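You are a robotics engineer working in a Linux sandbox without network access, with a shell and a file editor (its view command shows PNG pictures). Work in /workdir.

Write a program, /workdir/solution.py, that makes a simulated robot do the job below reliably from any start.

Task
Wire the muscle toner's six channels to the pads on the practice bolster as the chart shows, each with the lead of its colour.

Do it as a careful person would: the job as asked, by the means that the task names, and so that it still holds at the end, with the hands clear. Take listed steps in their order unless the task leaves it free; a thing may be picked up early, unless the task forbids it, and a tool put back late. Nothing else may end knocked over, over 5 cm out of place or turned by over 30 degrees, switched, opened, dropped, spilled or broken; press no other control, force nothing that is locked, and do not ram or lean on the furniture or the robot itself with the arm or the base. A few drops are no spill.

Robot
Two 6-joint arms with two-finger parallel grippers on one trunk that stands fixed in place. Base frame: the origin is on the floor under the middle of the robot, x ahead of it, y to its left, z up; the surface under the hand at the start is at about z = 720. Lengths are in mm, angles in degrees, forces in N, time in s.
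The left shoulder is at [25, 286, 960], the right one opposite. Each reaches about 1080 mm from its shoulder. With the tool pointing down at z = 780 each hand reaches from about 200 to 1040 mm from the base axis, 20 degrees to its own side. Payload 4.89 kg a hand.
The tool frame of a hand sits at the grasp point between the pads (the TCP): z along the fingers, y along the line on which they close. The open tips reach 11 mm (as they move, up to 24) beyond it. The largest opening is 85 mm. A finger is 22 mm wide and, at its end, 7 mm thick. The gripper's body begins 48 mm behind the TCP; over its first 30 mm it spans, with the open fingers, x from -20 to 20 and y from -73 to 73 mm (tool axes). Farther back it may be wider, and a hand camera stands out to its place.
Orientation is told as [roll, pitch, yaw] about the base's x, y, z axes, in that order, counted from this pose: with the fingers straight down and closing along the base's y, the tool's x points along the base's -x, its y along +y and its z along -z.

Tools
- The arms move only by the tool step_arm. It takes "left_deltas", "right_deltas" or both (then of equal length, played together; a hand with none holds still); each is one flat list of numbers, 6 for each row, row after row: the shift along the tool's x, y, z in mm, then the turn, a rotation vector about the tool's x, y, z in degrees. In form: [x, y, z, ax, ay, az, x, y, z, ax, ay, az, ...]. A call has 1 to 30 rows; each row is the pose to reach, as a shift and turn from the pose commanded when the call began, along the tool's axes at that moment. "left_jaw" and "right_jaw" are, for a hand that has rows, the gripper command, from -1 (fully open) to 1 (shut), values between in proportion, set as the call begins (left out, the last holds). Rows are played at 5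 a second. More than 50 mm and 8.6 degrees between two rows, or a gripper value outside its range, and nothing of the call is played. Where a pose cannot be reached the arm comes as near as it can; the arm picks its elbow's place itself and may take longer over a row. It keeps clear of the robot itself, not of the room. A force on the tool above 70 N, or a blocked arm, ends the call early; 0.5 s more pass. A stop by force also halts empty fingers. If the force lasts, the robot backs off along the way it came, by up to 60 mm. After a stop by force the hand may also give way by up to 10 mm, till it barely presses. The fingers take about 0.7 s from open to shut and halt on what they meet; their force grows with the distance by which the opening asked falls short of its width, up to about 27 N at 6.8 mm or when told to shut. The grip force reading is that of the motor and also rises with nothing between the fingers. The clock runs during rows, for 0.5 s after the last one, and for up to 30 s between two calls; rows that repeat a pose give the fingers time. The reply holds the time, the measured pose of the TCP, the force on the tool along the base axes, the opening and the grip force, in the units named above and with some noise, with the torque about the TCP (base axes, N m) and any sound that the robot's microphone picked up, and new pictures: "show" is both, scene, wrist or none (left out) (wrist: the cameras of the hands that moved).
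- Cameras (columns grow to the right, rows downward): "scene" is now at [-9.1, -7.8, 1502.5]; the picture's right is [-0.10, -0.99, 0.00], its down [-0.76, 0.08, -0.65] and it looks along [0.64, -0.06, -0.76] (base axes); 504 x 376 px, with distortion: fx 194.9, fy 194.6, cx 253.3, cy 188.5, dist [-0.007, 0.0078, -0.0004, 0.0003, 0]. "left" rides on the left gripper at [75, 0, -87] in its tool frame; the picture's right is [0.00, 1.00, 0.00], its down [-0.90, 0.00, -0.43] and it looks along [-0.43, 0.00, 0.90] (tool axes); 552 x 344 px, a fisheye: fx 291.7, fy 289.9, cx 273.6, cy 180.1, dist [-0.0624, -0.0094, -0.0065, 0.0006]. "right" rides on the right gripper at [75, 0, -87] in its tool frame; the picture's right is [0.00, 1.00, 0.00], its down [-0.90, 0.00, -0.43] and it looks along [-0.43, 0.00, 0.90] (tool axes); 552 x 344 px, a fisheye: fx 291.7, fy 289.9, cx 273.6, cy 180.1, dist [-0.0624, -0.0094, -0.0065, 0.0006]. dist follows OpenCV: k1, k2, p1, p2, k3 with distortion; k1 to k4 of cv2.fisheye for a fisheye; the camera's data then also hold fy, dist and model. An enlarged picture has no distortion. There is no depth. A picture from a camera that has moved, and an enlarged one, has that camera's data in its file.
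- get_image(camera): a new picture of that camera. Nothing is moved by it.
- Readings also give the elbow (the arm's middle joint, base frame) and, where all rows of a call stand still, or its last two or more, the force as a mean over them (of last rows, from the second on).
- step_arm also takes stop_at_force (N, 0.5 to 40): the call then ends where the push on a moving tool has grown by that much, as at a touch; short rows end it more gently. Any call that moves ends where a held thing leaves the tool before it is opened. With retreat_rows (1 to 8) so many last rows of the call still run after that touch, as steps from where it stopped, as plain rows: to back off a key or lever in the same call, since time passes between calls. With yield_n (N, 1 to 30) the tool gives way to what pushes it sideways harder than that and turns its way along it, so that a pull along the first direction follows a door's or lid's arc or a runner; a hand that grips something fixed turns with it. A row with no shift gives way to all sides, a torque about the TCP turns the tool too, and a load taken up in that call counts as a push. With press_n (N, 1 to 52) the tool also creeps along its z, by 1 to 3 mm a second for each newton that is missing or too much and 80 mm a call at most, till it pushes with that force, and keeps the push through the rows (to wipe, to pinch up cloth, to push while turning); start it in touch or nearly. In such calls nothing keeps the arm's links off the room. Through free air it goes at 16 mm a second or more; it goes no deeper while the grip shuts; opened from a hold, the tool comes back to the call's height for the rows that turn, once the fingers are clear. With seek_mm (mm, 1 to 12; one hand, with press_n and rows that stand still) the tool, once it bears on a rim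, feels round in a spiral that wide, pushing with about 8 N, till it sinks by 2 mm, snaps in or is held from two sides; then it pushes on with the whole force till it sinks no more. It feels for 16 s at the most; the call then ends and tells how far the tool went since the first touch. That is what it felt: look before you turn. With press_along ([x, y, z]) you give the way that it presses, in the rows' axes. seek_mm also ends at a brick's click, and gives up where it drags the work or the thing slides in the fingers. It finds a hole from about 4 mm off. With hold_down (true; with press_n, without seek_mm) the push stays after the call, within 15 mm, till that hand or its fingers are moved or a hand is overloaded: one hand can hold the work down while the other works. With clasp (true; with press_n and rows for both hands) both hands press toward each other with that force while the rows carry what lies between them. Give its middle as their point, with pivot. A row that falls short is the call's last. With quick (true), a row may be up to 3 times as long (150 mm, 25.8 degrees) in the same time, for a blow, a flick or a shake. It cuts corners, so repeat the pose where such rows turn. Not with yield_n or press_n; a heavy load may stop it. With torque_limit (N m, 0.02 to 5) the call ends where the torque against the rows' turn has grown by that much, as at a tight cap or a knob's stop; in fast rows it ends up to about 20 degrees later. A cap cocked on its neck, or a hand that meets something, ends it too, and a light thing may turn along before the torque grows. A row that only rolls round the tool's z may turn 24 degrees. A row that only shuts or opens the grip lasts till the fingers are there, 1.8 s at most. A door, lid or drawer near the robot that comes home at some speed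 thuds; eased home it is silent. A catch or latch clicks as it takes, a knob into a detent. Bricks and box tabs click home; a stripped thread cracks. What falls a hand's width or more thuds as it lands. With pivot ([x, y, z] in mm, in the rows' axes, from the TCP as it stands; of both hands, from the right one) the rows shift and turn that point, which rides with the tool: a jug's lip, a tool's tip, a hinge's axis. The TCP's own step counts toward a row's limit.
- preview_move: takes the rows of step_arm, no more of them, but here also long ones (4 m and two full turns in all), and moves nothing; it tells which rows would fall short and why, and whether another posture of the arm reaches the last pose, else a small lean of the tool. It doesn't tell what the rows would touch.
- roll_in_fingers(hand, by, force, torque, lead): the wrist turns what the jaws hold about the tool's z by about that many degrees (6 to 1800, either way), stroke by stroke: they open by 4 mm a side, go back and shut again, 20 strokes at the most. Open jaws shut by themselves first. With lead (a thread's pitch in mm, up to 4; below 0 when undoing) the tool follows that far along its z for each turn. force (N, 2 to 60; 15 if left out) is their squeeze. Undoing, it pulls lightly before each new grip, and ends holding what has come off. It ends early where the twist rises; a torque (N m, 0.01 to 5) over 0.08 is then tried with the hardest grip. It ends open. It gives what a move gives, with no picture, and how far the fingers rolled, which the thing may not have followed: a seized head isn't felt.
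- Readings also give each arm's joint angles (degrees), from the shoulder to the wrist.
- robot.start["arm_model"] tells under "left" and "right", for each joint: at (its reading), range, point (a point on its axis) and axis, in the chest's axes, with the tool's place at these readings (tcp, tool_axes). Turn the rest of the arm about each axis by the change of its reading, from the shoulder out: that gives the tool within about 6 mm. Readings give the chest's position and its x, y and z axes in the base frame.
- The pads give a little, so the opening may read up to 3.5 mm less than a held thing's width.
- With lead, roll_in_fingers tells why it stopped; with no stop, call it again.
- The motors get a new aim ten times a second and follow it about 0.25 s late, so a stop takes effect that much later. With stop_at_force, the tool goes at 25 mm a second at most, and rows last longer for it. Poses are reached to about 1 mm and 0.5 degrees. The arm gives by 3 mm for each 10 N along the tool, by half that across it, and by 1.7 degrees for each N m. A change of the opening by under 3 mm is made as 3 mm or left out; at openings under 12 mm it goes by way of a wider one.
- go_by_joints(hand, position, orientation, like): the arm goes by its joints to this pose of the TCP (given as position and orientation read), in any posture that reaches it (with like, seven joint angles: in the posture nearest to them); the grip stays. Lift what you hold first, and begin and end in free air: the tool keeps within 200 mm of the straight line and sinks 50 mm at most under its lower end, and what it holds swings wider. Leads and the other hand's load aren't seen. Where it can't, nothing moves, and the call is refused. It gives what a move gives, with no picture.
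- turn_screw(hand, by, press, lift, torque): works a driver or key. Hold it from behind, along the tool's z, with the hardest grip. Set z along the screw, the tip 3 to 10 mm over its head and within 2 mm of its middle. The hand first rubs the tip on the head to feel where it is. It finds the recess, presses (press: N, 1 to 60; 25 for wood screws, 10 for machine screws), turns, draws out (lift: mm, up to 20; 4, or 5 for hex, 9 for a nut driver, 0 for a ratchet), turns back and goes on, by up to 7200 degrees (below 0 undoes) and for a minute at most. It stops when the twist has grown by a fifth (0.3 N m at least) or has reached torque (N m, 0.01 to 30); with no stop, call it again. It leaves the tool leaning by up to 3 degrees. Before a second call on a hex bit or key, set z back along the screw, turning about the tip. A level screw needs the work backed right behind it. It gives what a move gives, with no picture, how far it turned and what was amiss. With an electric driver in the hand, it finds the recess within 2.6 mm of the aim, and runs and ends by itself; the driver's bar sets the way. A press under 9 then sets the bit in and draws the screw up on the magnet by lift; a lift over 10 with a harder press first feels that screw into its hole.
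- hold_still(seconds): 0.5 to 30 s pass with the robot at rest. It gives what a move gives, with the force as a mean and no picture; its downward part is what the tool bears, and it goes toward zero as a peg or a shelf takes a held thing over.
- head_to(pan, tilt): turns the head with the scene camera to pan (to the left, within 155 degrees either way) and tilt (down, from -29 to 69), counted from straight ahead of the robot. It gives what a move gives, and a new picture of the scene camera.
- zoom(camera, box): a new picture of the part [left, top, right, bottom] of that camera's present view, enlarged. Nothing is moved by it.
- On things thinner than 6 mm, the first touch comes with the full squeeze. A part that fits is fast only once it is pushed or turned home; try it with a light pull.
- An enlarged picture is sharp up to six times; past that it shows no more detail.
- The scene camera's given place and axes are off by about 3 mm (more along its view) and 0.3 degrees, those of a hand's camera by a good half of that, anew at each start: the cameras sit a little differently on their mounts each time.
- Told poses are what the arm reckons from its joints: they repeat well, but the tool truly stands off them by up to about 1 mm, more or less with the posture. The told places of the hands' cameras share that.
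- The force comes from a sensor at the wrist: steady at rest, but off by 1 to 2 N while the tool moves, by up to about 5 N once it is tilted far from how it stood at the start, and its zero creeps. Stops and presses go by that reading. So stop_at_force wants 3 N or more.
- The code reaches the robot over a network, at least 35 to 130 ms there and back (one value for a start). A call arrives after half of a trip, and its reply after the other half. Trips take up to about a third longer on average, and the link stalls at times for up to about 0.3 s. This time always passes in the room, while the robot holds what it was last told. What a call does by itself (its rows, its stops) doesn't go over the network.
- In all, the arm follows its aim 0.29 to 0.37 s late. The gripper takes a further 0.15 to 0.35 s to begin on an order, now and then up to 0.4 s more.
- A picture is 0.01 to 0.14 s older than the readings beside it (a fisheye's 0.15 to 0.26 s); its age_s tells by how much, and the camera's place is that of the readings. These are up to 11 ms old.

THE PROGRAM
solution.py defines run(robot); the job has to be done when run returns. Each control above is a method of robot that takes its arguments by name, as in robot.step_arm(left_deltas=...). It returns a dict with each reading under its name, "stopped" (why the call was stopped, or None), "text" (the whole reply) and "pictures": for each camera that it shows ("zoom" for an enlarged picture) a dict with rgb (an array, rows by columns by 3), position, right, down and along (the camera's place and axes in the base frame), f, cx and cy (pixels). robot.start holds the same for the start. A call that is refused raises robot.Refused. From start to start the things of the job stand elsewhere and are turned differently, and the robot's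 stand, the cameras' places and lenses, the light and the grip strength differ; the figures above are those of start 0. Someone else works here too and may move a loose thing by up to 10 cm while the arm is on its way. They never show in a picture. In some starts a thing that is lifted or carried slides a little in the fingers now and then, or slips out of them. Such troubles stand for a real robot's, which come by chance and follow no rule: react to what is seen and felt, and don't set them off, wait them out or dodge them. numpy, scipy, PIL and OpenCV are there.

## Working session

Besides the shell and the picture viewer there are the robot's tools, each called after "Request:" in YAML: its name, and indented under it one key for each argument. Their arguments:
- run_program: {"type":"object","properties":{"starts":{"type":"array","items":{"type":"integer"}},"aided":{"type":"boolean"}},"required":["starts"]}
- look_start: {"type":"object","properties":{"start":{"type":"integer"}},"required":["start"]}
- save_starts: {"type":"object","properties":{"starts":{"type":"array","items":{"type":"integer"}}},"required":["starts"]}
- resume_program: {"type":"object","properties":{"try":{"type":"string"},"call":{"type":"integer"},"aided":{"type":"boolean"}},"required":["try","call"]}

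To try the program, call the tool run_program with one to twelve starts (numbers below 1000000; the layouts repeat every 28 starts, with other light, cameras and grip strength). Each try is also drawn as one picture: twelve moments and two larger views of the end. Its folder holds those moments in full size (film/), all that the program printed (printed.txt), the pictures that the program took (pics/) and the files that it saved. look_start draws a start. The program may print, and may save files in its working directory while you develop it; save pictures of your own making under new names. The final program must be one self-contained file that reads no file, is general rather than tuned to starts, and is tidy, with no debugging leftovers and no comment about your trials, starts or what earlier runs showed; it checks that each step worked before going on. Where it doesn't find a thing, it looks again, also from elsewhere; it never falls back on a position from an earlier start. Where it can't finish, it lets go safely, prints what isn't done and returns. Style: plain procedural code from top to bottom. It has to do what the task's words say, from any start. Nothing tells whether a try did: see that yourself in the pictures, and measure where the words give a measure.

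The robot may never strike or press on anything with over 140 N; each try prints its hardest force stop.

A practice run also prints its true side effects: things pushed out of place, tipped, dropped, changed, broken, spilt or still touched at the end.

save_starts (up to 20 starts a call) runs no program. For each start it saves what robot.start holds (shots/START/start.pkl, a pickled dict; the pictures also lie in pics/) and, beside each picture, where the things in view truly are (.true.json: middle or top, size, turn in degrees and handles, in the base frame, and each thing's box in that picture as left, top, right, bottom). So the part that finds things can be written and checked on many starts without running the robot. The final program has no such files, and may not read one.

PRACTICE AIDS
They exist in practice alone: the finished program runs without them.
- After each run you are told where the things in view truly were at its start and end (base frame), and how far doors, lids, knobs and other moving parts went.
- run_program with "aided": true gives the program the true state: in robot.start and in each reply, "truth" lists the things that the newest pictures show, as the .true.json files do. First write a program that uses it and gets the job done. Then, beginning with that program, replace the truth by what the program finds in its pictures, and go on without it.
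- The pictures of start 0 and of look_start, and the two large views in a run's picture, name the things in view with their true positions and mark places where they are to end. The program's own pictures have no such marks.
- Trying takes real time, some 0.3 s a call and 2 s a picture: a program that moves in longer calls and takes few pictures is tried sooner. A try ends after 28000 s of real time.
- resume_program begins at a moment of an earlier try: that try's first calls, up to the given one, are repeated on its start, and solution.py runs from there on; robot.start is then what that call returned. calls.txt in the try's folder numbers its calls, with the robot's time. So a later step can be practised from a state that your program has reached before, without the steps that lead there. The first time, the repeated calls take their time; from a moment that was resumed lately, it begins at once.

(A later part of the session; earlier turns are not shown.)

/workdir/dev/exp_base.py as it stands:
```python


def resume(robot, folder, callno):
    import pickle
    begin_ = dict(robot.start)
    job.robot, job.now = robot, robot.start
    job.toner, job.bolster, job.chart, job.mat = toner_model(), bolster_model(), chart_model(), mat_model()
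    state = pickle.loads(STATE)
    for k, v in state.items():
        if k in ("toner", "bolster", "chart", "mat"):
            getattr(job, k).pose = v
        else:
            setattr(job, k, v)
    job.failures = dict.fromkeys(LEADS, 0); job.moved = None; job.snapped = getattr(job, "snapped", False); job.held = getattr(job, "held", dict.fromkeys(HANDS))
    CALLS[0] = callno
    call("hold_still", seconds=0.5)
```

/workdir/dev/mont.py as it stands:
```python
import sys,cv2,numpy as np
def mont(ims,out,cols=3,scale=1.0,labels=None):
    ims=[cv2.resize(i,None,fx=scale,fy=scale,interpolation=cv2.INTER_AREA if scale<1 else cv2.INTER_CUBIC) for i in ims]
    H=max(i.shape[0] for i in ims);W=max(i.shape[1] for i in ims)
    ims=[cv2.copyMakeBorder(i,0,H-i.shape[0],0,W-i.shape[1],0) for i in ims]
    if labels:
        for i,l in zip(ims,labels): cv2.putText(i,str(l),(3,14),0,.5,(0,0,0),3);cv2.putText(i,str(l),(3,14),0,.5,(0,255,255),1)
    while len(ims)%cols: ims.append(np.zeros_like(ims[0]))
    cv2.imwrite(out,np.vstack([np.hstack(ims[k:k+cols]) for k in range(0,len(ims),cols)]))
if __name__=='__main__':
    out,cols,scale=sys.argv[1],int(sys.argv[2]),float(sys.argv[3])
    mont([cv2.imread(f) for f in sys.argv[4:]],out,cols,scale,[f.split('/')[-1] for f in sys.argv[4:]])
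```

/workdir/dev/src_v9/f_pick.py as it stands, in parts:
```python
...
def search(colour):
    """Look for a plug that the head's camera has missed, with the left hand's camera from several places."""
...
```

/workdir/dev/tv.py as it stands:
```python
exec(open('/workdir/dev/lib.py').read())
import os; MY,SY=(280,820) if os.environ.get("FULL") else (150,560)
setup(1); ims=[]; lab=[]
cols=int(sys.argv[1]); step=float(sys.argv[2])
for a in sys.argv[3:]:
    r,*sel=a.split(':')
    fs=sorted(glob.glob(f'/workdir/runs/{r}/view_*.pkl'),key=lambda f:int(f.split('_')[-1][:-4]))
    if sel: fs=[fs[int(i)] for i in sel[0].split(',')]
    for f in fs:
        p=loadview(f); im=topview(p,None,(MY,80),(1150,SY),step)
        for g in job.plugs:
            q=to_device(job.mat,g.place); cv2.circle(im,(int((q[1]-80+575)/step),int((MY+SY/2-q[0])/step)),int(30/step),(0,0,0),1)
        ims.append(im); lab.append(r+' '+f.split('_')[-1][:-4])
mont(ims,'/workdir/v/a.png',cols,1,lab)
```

View /workdir/v/a.png

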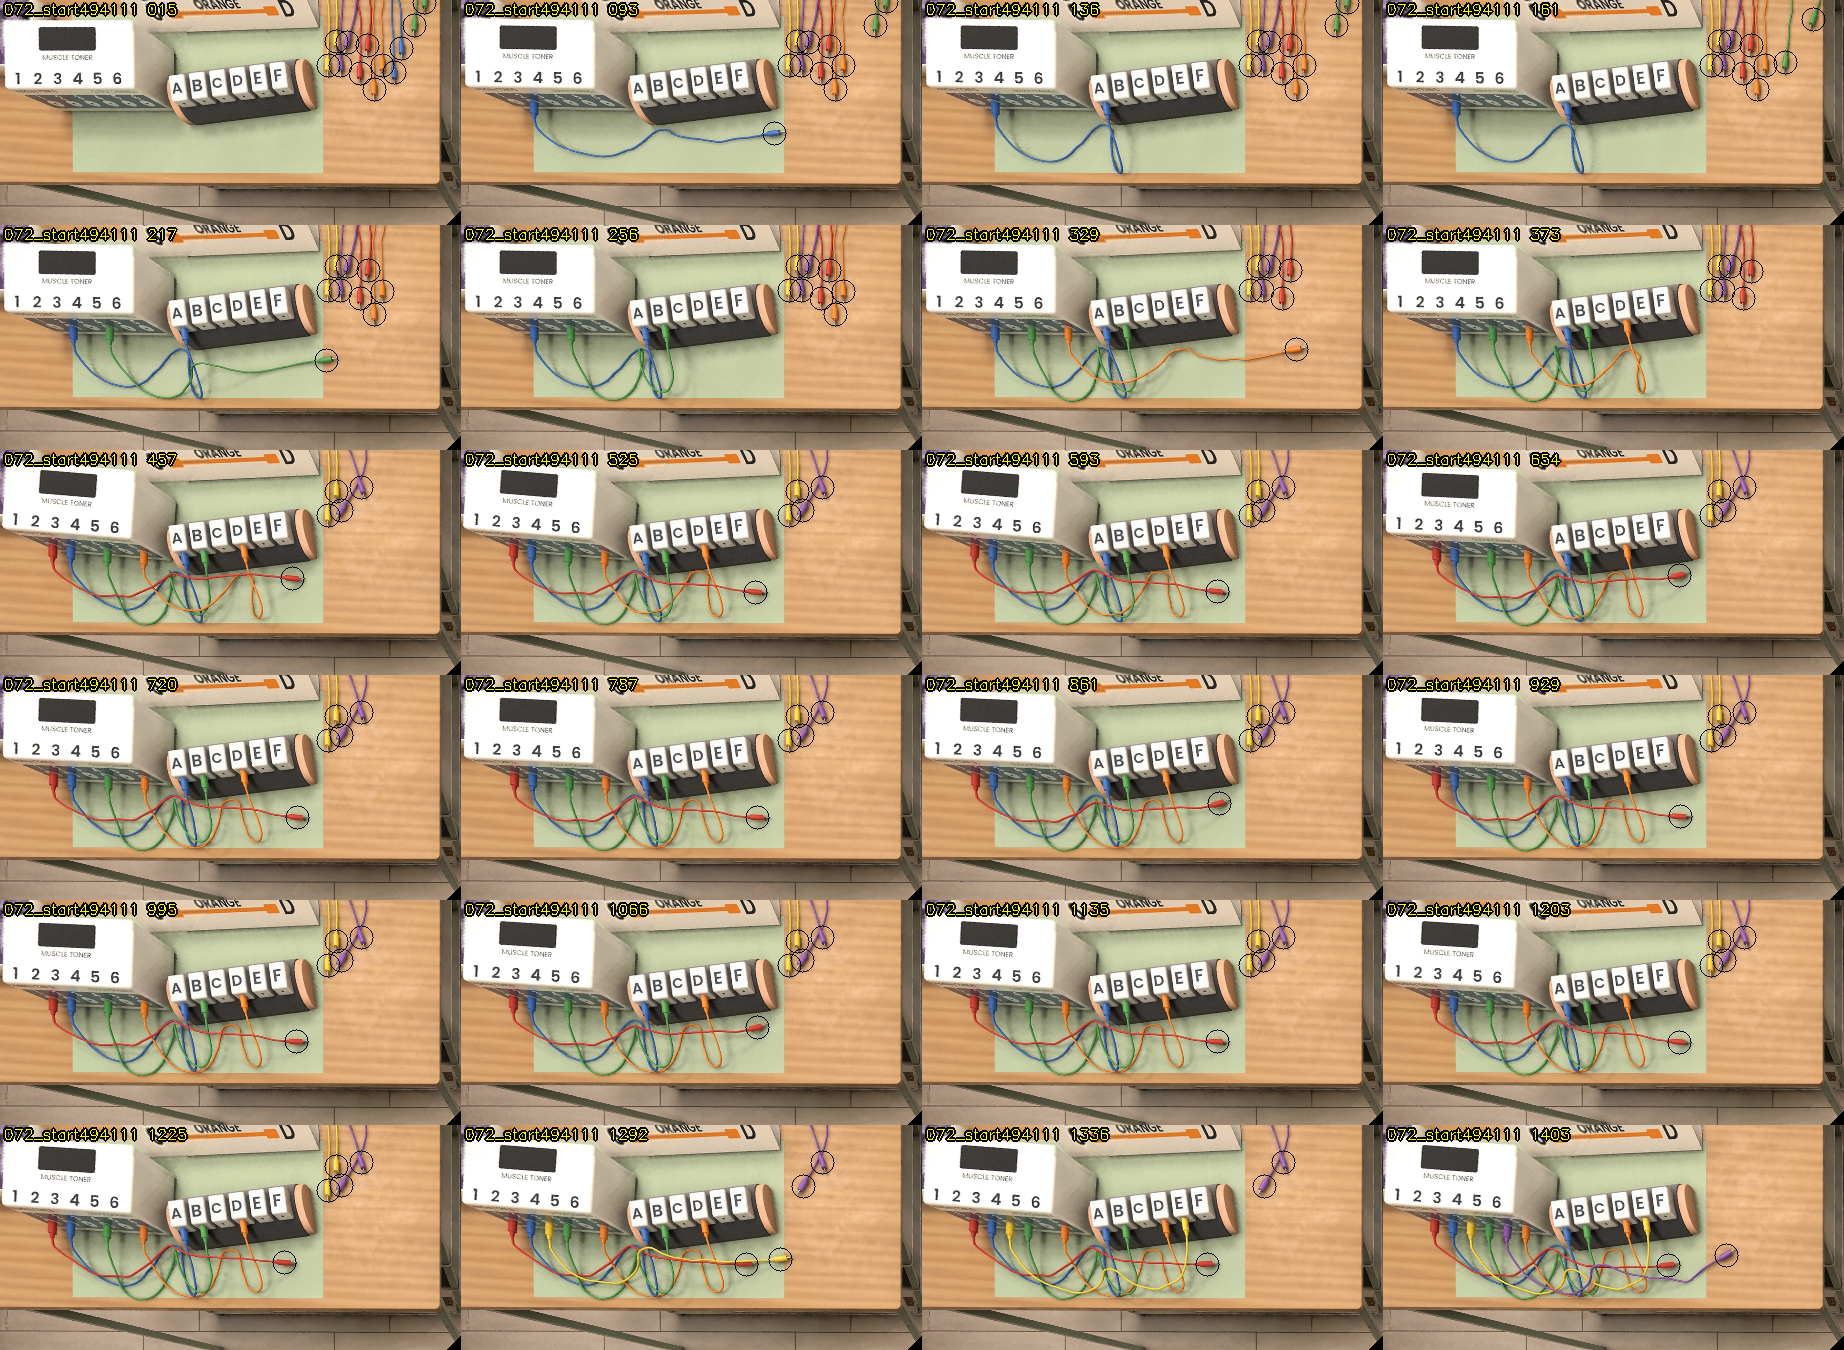

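```bash
cd /workdir; sed -n 457,526p runs/072_start494111/calls.txt | tr '\n' ';'; echo; ls runs/072_start494111/pics | sort -n | awk -F_ '$1>470 && $1<570' | grep png | tr '\n' ' '; cat dev/expv.sh; cat dev/e25.py; cat dev/lg.sh
```

```text
457 1001.8 s zoom;458 1011.9 s step_arm;459 1013.4 s step_arm;460 1013.5 s get_image;461 1016.8 s step_arm;462 1018.1 s step_arm;463 1019.8 s step_arm;464 1021.1 s step_arm;465 1022.0 s step_arm;466 1023.9 s step_arm;467 1025.8 s step_arm;468 1030.6 s step_arm;469 1036.0 s step_arm;470 1037.5 s step_arm;471 1037.6 s get_image;472 1040.6 s step_arm;473 1040.7 s get_image;474 1040.7 s zoom;475 1043.9 s step_arm;476 1046.4 s step_arm;477 1048.1 s step_arm;478 1050.2 s step_arm;479 1052.3 s step_arm;480 1055.6 s step_arm;481 1055.6 s get_image;482 1055.7 s zoom;483 1057.8 s step_arm;484 1059.1 s step_arm;485 1065.0 s step_arm;486 1066.5 s step_arm;487 1067.6 s step_arm;488 1076.7 s step_arm;489 1078.2 s step_arm;490 1079.5 s step_arm;491 1080.6 s step_arm;492 1089.3 s step_arm;493 1090.8 s step_arm;494 1092.3 s step_arm;495 1093.6 s step_arm;496 1095.1 s step_arm;497 1098.0 s step_arm;498 1098.0 s get_image;499 1101.0 s step_arm;500 1101.0 s get_image;501 1101.1 s zoom;502 1103.6 s step_arm;503 1105.3 s step_arm;504 1107.4 s step_arm;505 1109.5 s step_arm;506 1111.7 s step_arm;507 1114.3 s step_arm;508 1115.6 s step_arm;509 1117.1 s step_arm;510 1120.2 s step_arm;511 1124.7 s step_arm;512 1130.9 s step_arm;513 1132.6 s step_arm;514 1134.3 s step_arm;515 1136.1 s step_arm;516 1138.0 s step_arm;517 1139.5 s step_arm;518 1140.8 s step_arm;519 1143.7 s step_arm;520 1143.8 s get_image;521 1143.8 s zoom;522 1143.9 s zoom;523 1143.9 s zoom;524 1144.0 s zoom;525 1144.0 s zoom;526 1152.8 s step_arm;
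496_scene.png 497_zoom.png 498_zoom.png 499_zoom.png 500_zoom.png 501_zoom.png 504_left.png 515_left.png 517_left.png 518_zoom.png 526_left.png 527_zoom.png 543_left.png 545_left.png 546_zoom.png 566_scene.png 567_zoom.png 568_zoom.png 569_zoom.png #!/bin/bash
# expv.sh FILE VIEWPKL CALL : experiment with the state of a saved view
cd /workdir; python - "$@" <<'P'
import sys,glob,pickle
f,v,c=sys.argv[1],sys.argv[2],int(sys.argv[3])
exec(open('dev/lib.py').read())
setup(0); loadview(v)
st=dict(toner=job.toner.pose,bolster=job.bolster.pose,chart=job.chart.pose,mat=job.mat.pose,wiring=job.wiring,seated=job.seated,arms=job.arms)
out=''.join(open(x).read() for x in sorted(glob.glob('dev/src/[a-z]_*.py')))+'\nSTATE=%r\nCALLNO=%d\n'%(pickle.dumps(st),c)+open('dev/exp_base.py').read()+open(f).read()
open('solution.py','w').write(out)
P
def run(robot):
    resume(robot, "", CALLNO)
    look_over_table()
    job.failures.update({c: ATTEMPTS for c in LEADS if c not in ONLY})
    for _ in range(ROUNDS):
        (colour, plug), seated = next_lead(), len(job.seated)
        job.moved = colour if attempt(work_on, colour, plug) else None
        park(*HANDS)
        look_over_table()
        job.failures[colour] += len(job.seated) <= seated
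#!/bin/bash
# key lines of a try's log
for r in "$@"; do echo "== $r"; grep -v '  move\|  shift\|   push\|  plug \| fit \|locate\|likeness\| mat \|clutter\| close \| touch \| front \| hole \| seats \| lay \| refit ' /workdir/runs/$r/log.txt | sed 's/ the left tool went.*//; s/ offset.*//; s/^[0-9]*#//' | cut -c1-170; done
```

```bash
cd /workdir; R=runs/072_start494111/pics; ls $R | sort -n | awk -F_ '$1>570 && $1<780' | grep png | tr '\n' ' '; python dev/mont.py v/b.png 4 0.85 $R/504_left.png $R/515_left.png $R/517_left.png $R/518_zoom.png $R/526_left.png $R/527_zoom.png $R/543_left.png $R/545_left.png $R/546_zoom.png; cat dev/exp_base.py; grep -n '#D' dev/src/*.py | cut -c1-220
```

```text
571_zoom.png 574_left.png 585_left.png 587_left.png 588_zoom.png 595_left.png 596_zoom.png 614_left.png 616_left.png 617_zoom.png 636_scene.png 637_zoom.png 638_zoom.png 639_zoom.png 640_zoom.png 641_zoom.png 644_left.png 646_left.png 666_left.png 668_scene.png 669_zoom.png 671_left.png 673_left.png 674_zoom.png 681_left.png 682_zoom.png 698_scene.png 699_zoom.png 700_zoom.png 701_zoom.png 702_zoom.png 703_zoom.png 706_left.png 717_left.png 719_left.png 720_zoom.png 727_left.png 728_zoom.png 744_left.png 746_left.png 747_zoom.png 765_scene.png 766_zoom.png 767_zoom.png 768_zoom.png 769_zoom.png 770_zoom.png 773_left.png 

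def resume(robot, folder, callno):
    import pickle
    begin_ = dict(robot.start)
    job.robot, job.now = robot, robot.start
    job.toner, job.bolster, job.chart, job.mat = toner_model(), bolster_model(), chart_model(), mat_model()
    state = pickle.loads(STATE)
    for k, v in state.items():
        if k in ("toner", "bolster", "chart", "mat"):
            getattr(job, k).pose = v
        else:
            setattr(job, k, v)
    job.failures = dict.fromkeys(LEADS, 0); job.moved = None; job.snapped = getattr(job, "snapped", False); job.held = getattr(job, "held", dict.fromkeys(HANDS))
    CALLS[0] = callno
    call("hold_still", seconds=0.5)
dev/src/a_head.py:49:NLEADS = 6  #D
dev/src/a_head.py:50:LOG = open("log.txt", "w")  #D
dev/src/a_head.py:51:CALLS = [0]  #D
dev/src/a_head.py:60:def note(*parts):  #D
dev/src/a_head.py:61:    print("%.0f#%d" % (job.now.get("time", 0), CALLS[0]), *[np.round(np.asarray(p, float), 2 if np.ndim(p) == 0 else 1).tolist() if not isinstance(p, (str, dict, type(None))) else p for p in parts], 
dev/src/a_head.py:62:def extra():  #D
dev/src/a_head.py:63:    return " | ".join(l[:110] for l in job.now["text"].split("\n") if l and not l.startswith(("left_", "right_", "chest", "head", "time", "left joints", "right joints", "stops so far")))  #D
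dev/src/a_head.py:64:def snapshot():  #D
dev/src/a_head.py:65:    import pickle  #D
dev/src/a_head.py:66:    CALLS[0] += 1  #D
dev/src/a_head.py:67:    with open("state.pkl", "ab") as f:  #D
dev/src/a_head.py:68:        pickle.dump((CALLS[0], {k: (v.pose if hasattr(v, "edges") else v) for k, v in vars(job).items() if k in ("toner", "bolster", "chart", "mat", "wiring", "held", "seated", "started", "snapped")}
dev/src/c_find.py:204:    note('likeness', 10 * likeness[range(6), pads], 10 * tints[range(6), sockets])  #D
dev/src/d_arm.py:9:    snapshot()  #D
dev/src/d_arm.py:128:    for hand, goal in goals.items():  #D
dev/src/d_arm.py:129:        note("  move", hand, goal[0].round(), "off", stance_of(hand)[0] - goal[0], np.round(job.now[hand + "_orientation"]), "F", force_on(hand), "w", opening(hand), "j7", job.now[hand + "_joint angl
dev/src/d_arm.py:145:    note("  shift", hand, by, "at", stance_of(hand)[0], "F", force_on(hand), "w", opening(hand), extra())  #D
dev/src/e_look.py:21:    note("locate", device.name, rough, device.pose, score)  #D
dev/src/e_look.py:40:        note("mat", job.mat.pose, score, job.wiring)  #D
dev/src/e_look.py:137:    note("fit", device.name, pose, "by", pose - device.pose, "score", score)  #D
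dev/src/e_look.py:157:    note("seats", [10 * seat_shows(getattr(job, name), colour) for colour, name in job.seated])  #D
dev/src/e_look.py:162:    keep_view()  #D
dev/src/e_look.py:183:def keep_view():  #D
dev/src/e_look.py:184:    import pickle  #D
dev/src/e_look.py:185:    im = job.view["rgb"][:, :, ::-1]  #D
dev/src/e_look.py:186:    with open("view_%03d.pkl" % CALLS[0], "wb") as f:  #D
dev/src/e_look.py:187:        pickle.dump((dict(job.view, rgb=cv2.imencode(".png", im)[1]), [d.pose for d in (job.toner, job.bolster, job.chart, job.mat)], job.wiring, job.seated, [vars(p) for p in job.plugs]), f)  #D
dev/src/f_pick.py:49:        note("close", plug.colour, *[np.r_[p.place[:2], p.heading, p.score * 10] for p in plugs])  #D
dev/src/f_pick.py:54:            note("clutter", [100 * clutter(pic, masks, seen, along) for along in (-11, -8, -5, -2, 1)])  #D
dev/src/f_pick.py:70:            note("SEARCH", colour, *[np.r_[p.place[:2], p.heading, p.score * 10] for p in plugs])  #D
dev/src/f_pick.py:90:    note("PICK", hand, thing.colour, "along", along, "raised", raised, "width", opening(hand), "offset", offset)  #D
dev/src/f_pick.py:180:    note("PIN", other, *[f"{k}:{v}" for k, v in shared.items() if v], to_device(job.bolster, aim.place) if aim else None)  #D
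dev/src/f_pick.py:187:        note("PIN at", (spot.place - aim.place) if spot else None)  #D
dev/src/f_pick.py:201:        shot(height)  #D
dev/src/f_pick.py:210:    note("lay", colour, "spot", to_device(job.bolster, spot))  #D
dev/src/f_pick.py:213:    shot("over")  #D
dev/src/f_pick.py:220:def shot(tag): pass  #D
dev/src/f_pick.py:244:    note("DRAWOUT", colour, "end", end, "tether", tether, "hold", to_device(job.bolster, hold.place), "spot", to_device(job.bolster, spot))  #D
dev/src/g_plug.py:49:    note("touch", stance_of("right")[0] - position)  #D
dev/src/g_plug.py:81:    note("refit", device.name, near, "by", near - device.pose, "score", score, rival)  #D
dev/src/g_plug.py:123:    note("front", (row + 50) * 0.2 - 24, (column + 40) * 0.2 - 12.5, "score", score)  #D
dev/src/g_plug.py:152:    note("GRIP", "pin", pin, "tilt", grip.tilt, "offset", grip.offset)  #D
dev/src/g_plug.py:164:    note("hole", (column + 18) * 0.2 - 11, (row + 18) * 0.2 - 11, "contrast", contrast.max())  #D
dev/src/g_plug.py:191:        note("START", grip.colour, device.name, "depth", tip @ inward, "u", tip @ unit(device.pose[2] - 90), "z", tip[2], "snap", job.snapped, extra()[:120])  #D
dev/src/g_plug.py:205:    pushes = []  #D
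dev/src/g_plug.py:210:        pushes.append("%.0f,%.0f,%.0f/%.1f" % (push, felt @ unit(device.pose[2] - 90), felt[2], (plug_place("left") - hole) @ inward + TIP))  #D
dev/src/g_plug.py:217:    note("HOME", device.name, hole_of(device, grip.colour)[1], job.snapped, "w", opening("left"), *pushes)  #D
dev/src/g_plug.py:242:            note("TAP", job.snapped, force_on("left"), extra())  #D
dev/src/g_plug.py:274:            note("AGAIN", colour, device.name)  #D
dev/src/h_run.py:59:    for p in job.plugs:  #D
dev/src/h_run.py:60:        if p.colour in costs: note("  plug", p.colour, to_device(job.bolster, p.place)[:2].round(), p.heading, "score", p.score, "clutter", clutter(job.view, job.masks, p), "pieces", len(pieces(p.colo
dev/src/h_run.py:76:        note("TAIL", colour, *[np.r_[to_device(job.bolster, t.place)[:2], room_to_edge(t.place), room_round(t.place), 10 * t.score].round() for t in tails], sample(pic, core_of(masks[colour]), by_the_
dev/src/h_run.py:100:        shot("pin")  #D
dev/src/h_run.py:168:            note("DRAW", toner_out_of_reach(), by)  #D
dev/src/h_run.py:180:        note("TROUBLE", step.__name__, str(trouble))  #D
dev/src/h_run.py:182:        picture("scene")  #D
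dev/src/h_run.py:196:        if len(job.seated) >= 2 * NLEADS: break  #D
```

View /workdir/v/b.png

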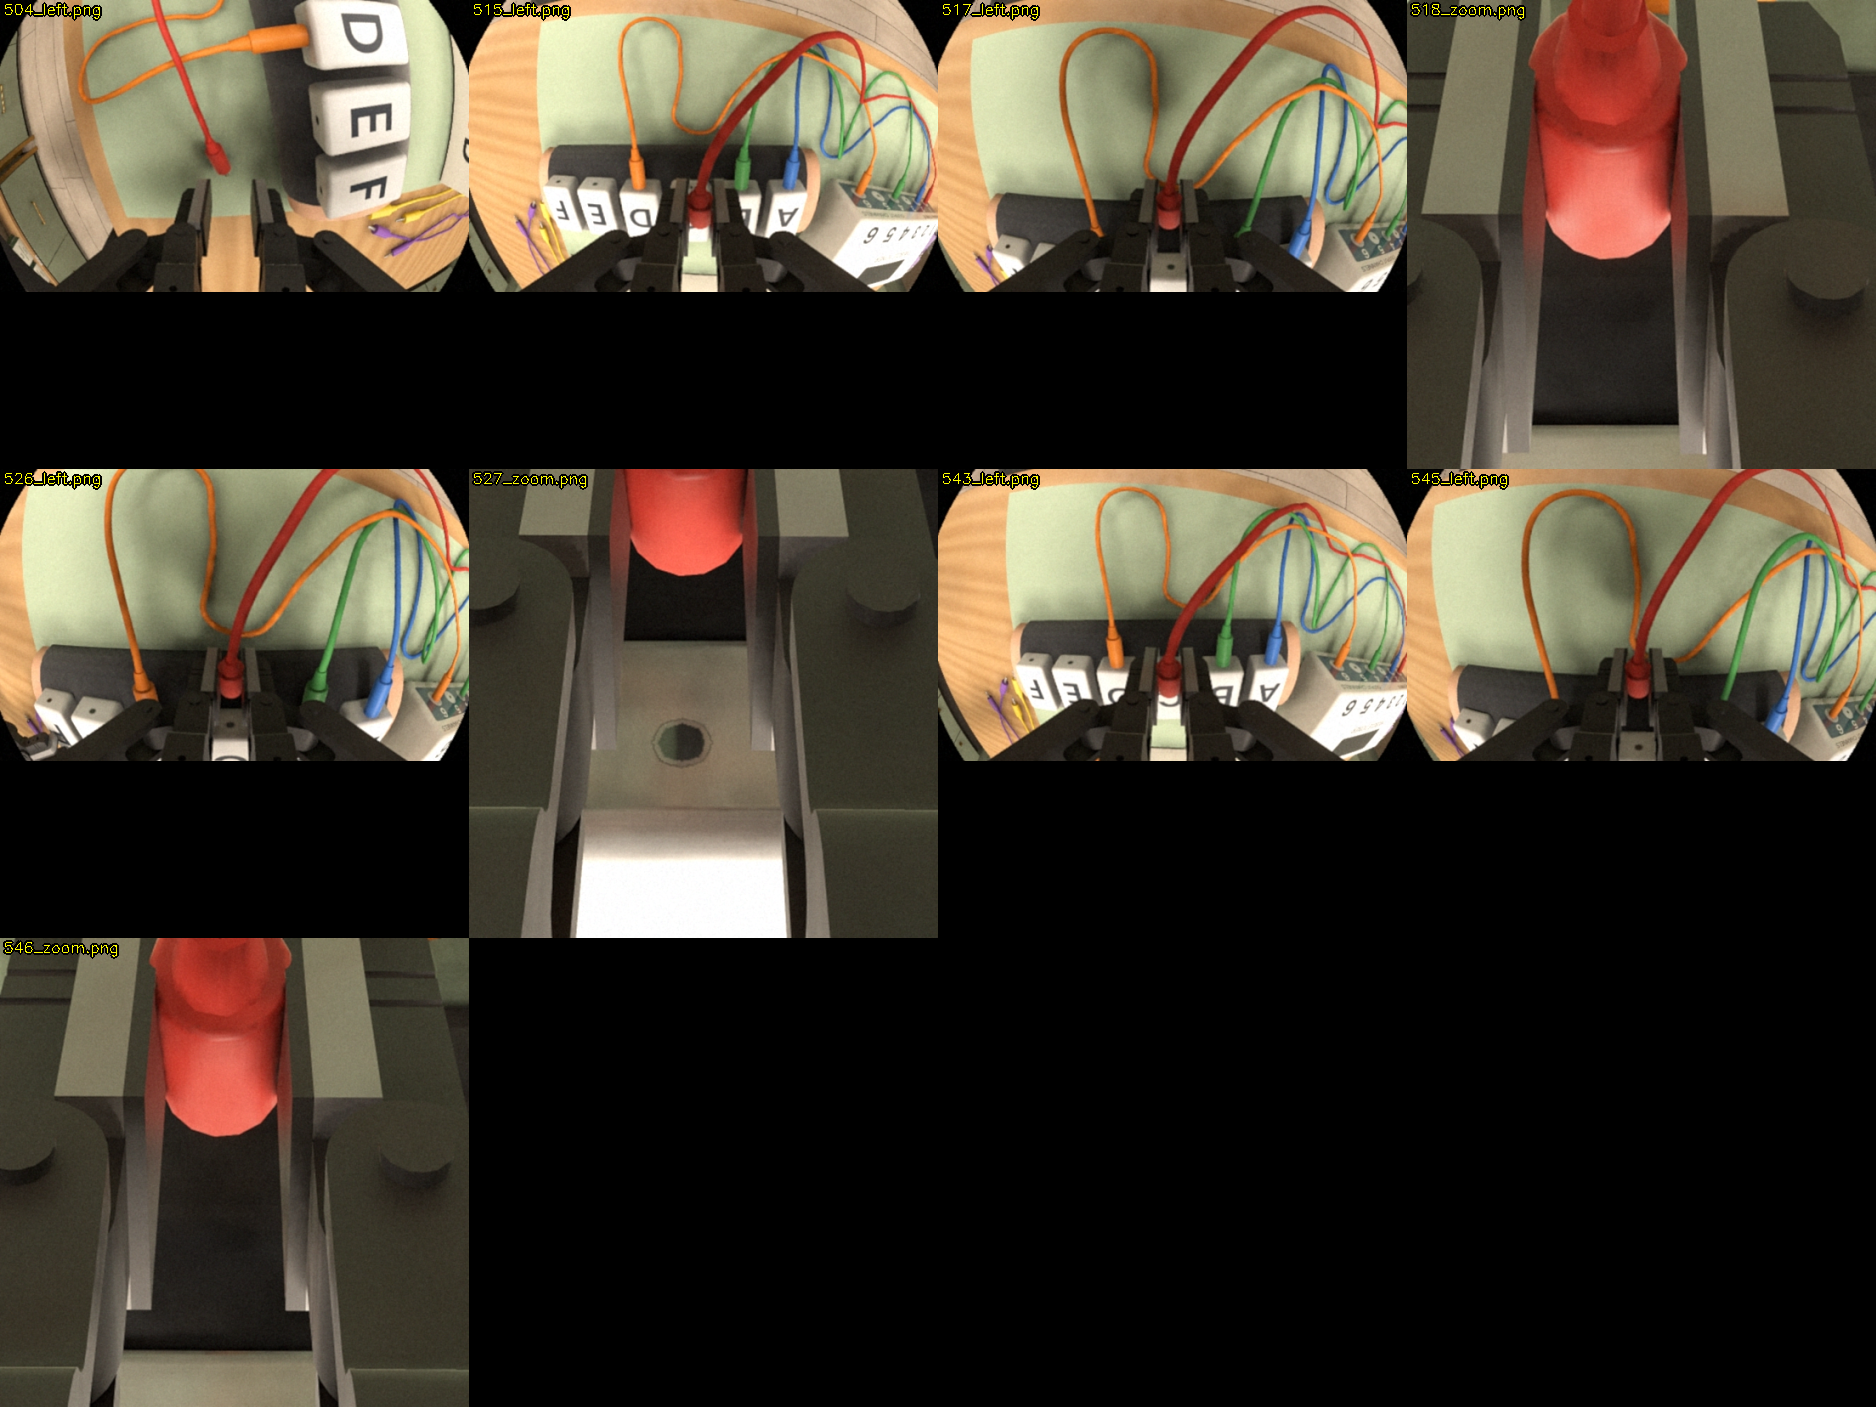

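```bash
cd /workdir; cat > dev/grips.py <<'E'
import sys,glob,cv2,json
sys.path.insert(0,'/workdir/dev')
from mont import mont
ims=[];lab=[]
for r in sys.argv[1:]:
    F=sorted(glob.glob(f'/workdir/runs/{r}/pics/*.png'),key=lambda f:int(f.split('/')[-1].split('_')[0]))
    N=[int(f.split('/')[-1].split('_')[0]) for f in F]
    for i,f in enumerate(F):
        if f.endswith('zoom.png') and F[i-1].endswith('left.png') and F[i-2].endswith('left.png'):
            im=cv2.imread(f); ims.append(im[:480,130:-130]); lab.append(N[i])
mont(ims,'/workdir/v/b.png',10,0.62,lab)
E
python dev/grips.py 072_start494111
```

```text
(no output)
```

View /workdir/v/b.png

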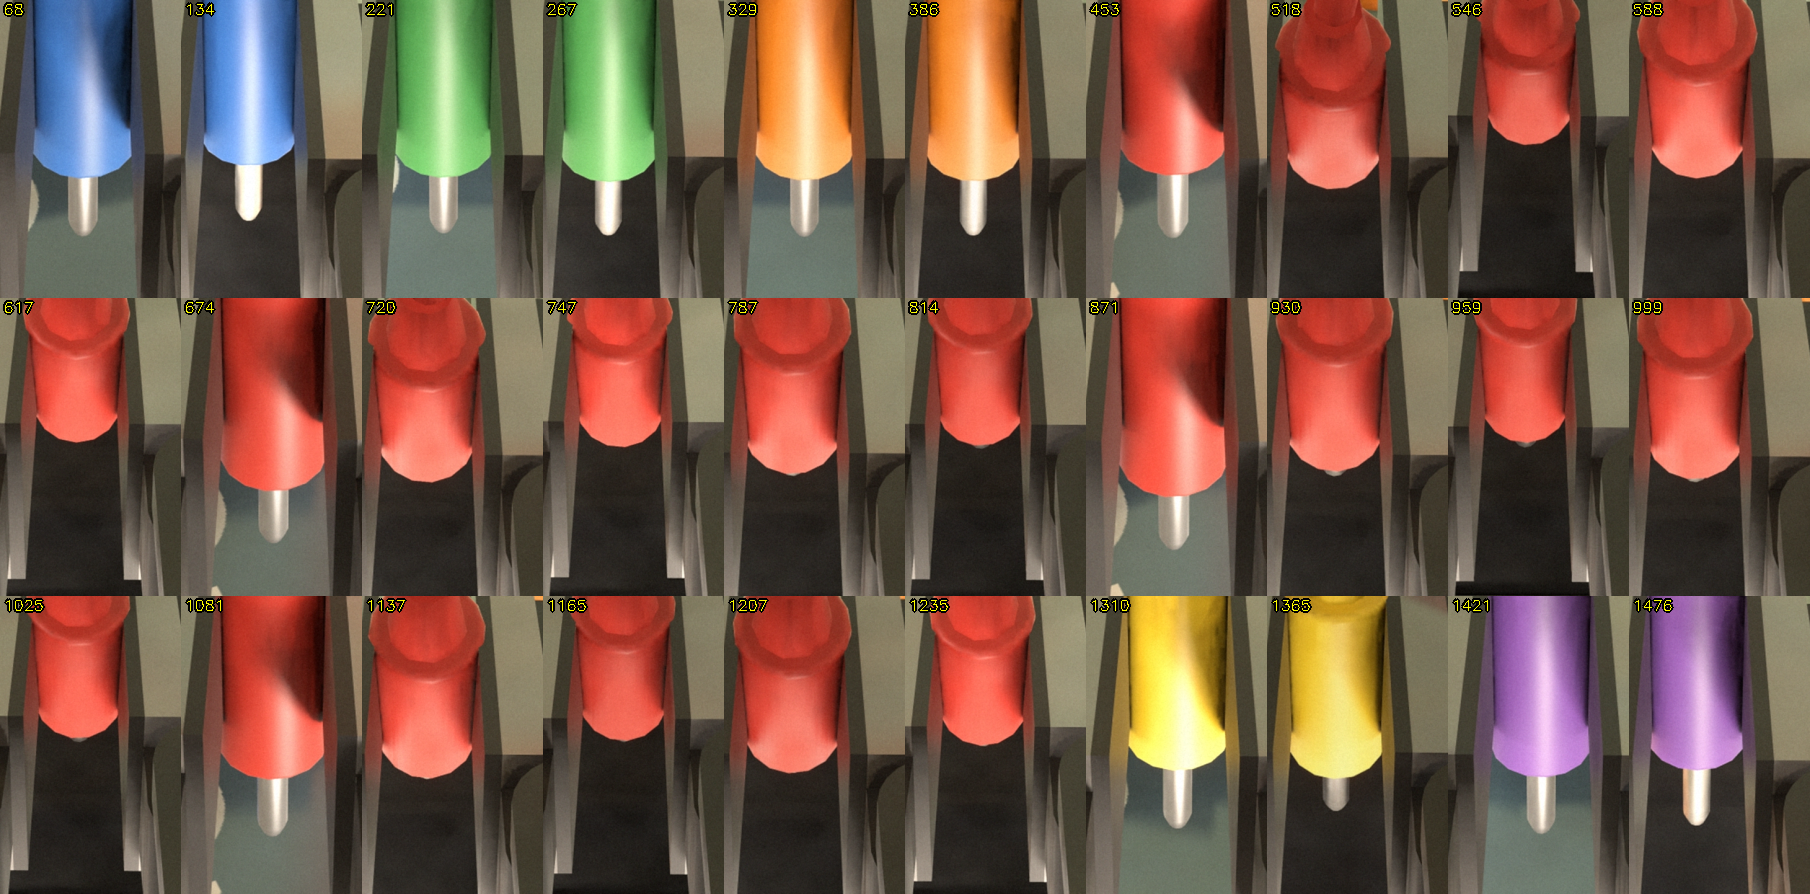

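```bash
cd /workdir; python - <<'E'
import glob,re
for f in sorted(glob.glob('runs/0[3-7]*/log.txt')):
    L=open(f).read().splitlines()
    for i,l in enumerate(L):
        m=re.search(r'GRIP pin (\S+) tilt (\S+) offset (.*)',l)
        if m and abs(float(m.group(2)))>11:
            out=[]
            for k in L[i+1:]:
                if ' GRIP ' in k or 'PICK' in k: break
                if ' START ' in k: out.append('S '+' '.join(k.split()[2:10]))
                if ' HOME ' in k: out.append('H '+k.split()[4])
                if 'TROUBLE' in k: out.append('TROUBLE')
            print(f.split('/')[1],l.split()[0],m.group(1),m.group(2),m.group(3),'|',' ; '.join(out)[:230])
E
python dev/grips.py 072_start215265; python dev/tv.py 4 2.5 072_start215265
```

```text
031_start9 630#339 0.5 32.0 [-1.2, 1.4, 6.9] | S red bolster depth 3.02 u 0.28 z 1.32 ; H 1.0
032_start10 562#308 0.5 32.0 [10.3, 4.0, 7.4] | TROUBLE
035_start13 531#254 0.5 32.0 [-0.1, -0.3, 7.1] | S red bolster depth 5.54 u -0.5 z 0.02 ; H 0.0 ; H 0.0 ; TROUBLE
035_start13 1079#520 4.1 12.86 [-2.3, -0.1, 15.7] | S orange toner depth 6.93 u 0.13 z 0.37 ; H 1.0
035_start15 320#166 4.5 11.71 [-6.5, -1.3, 16.1] | S orange bolster depth 6.99 u 0.37 z 1.46 ; H 1.0
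035_start15 676#348 4.3 12.29 [-2.7, -0.1, 15.8] | S blue bolster depth 7.26 u 0.84 z 0.35 ; H 1.0
035_start17 665#336 2.9 16.29 [-1.2, -0.3, 14.8] | S purple bolster depth 5.61 u -1.05 z 1.62 ; H 0.0 ; H 1.0
035_start18 675#347 3.3 15.14 [-2.7, -0.1, 15.1] | S green bolster depth 8.35 u -0.59 z 0.4 ; H 1.0
040_start16 626#305 14.5 -12.0 [-2.6, -2.3, 17.0] | S green bolster depth -2.73 u 2.64 z -3.89 ; S green bolster depth 1.57 u 0.46 z 7.04 ; S green bolster depth -2.26 u 0.74 z -3.64
040_start17 928#519 2.7 16.86 [-3.1, -0.5, 14.6] | S orange bolster depth 4.75 u 0.24 z 2.71 ; H 1.0
040_start19 1248#636 2.7 16.86 [-3.3, 0.5, 14.6] | S green bolster depth 5.12 u -0.39 z 1.24 ; H 0.0 ; H 1.0
040_start2 944#505 0.5 32.0 [-1.7, -0.7, 6.9] | S red bolster depth 3.87 u 0.12 z -0.09 ; S red bolster depth 3.71 u -0.21 z 0.44 ; H 1.0
047_start19 1381#524 12.7 -11.71 [-13.4, 0.5, 16.8] | S red toner depth -0.83 u 1.22 z -0.02 ; S red toner depth -1.26 u 0.95 z 3.48 ; S red toner depth -1.2 u 0.6 z -3.12
047_start19 1460#550 12.5 -11.14 [-10.8, 0.4, 14.8] | S red toner depth -1.93 u 0.84 z -0.37 ; S red toner depth -2.69 u 1.24 z 3.63 ; S red toner depth -2.06 u 1.15 z -3.37
048_start44 902#397 12.7 -11.71 [-1.1, 0.3, 16.8] | S orange bolster depth -4.89 u 3.89 z -2.4 ; S orange bolster depth 3.14 u -0.95 z 1.93 ; H 0.0 ; H 1.0
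048_start47 1009#452 3.1 15.71 [-2.0, -1.3, 14.8] | S red bolster depth 6.37 u -0.16 z 0.88 ; H 0.0 ; H 1.0
051_start39 1183#523 4.7 11.14 [-4.4, -0.7, 16.2] | S yellow bolster depth 6.34 u -0.28 z 0.91 ; H 0.0 ; H 1.0
066_start51 1024#444 0.5 32.0 [-1.8, -1.7, 7.7] | S red bolster depth 5.02 u 0.58 z 0.18 ; H 1.0
066_start71 1649#706 3.1 15.71 [5.7, -1.5, 17.8] | S blue bolster depth -7.55 u -0.51 z -0.37 ; S blue bolster depth 0.7 u -0.56 z 7.17 ; TROUBLE
066_start71 2100#877 3.7 14.0 [5.6, -0.9, 17.4] | S blue bolster depth 4.1 u -0.89 z 2.97 ; H 0.0 ; H 1.0
066_start72 1412#644 4.5 11.71 [-3.8, -0.5, 16.1] | S green bolster depth 7.06 u -0.54 z 0.26 ; H 0.0 ; H 0.0 ; H 0.0 ; H 0.0 ; H 0.0
066_start72 1486#694 13.9 -12.0 [-15.2, -0.0, 15.8] | S green bolster depth 2.88 u 1.44 z 0.74 ; S green bolster depth 10.49 u 7.3 z 5.77 ; S green bolster depth 9.63 u -0.27 z 2.62 ; H 0.0 ; H 0.0 ; TROUBLE ; TROUBLE
066_start74 1154#498 0.5 32.0 [0.5, -0.7, 7.1] | S blue bolster depth 3.32 u 1.09 z 2.46 ; H 0.0 ; H 0.0 ; H 0.0
066_start74 1409#616 0.9 32.0 [-0.2, -0.5, 7.0] | S green bolster depth -1.83 u -0.03 z 0.8 ; S green bolster depth 0.4 u -0.75 z 1.61 ; S green bolster depth -0.37 u -0.57 z 1.28
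066_start74 1474#645 1.1 21.43 [8.3, -0.0, 0.6] | TROUBLE
071_start71 1043#461 2.7 16.86 [-5.4, -0.7, 14.7] | S purple bolster depth 6.72 u 0.46 z 1.68 ; H 1.0
```

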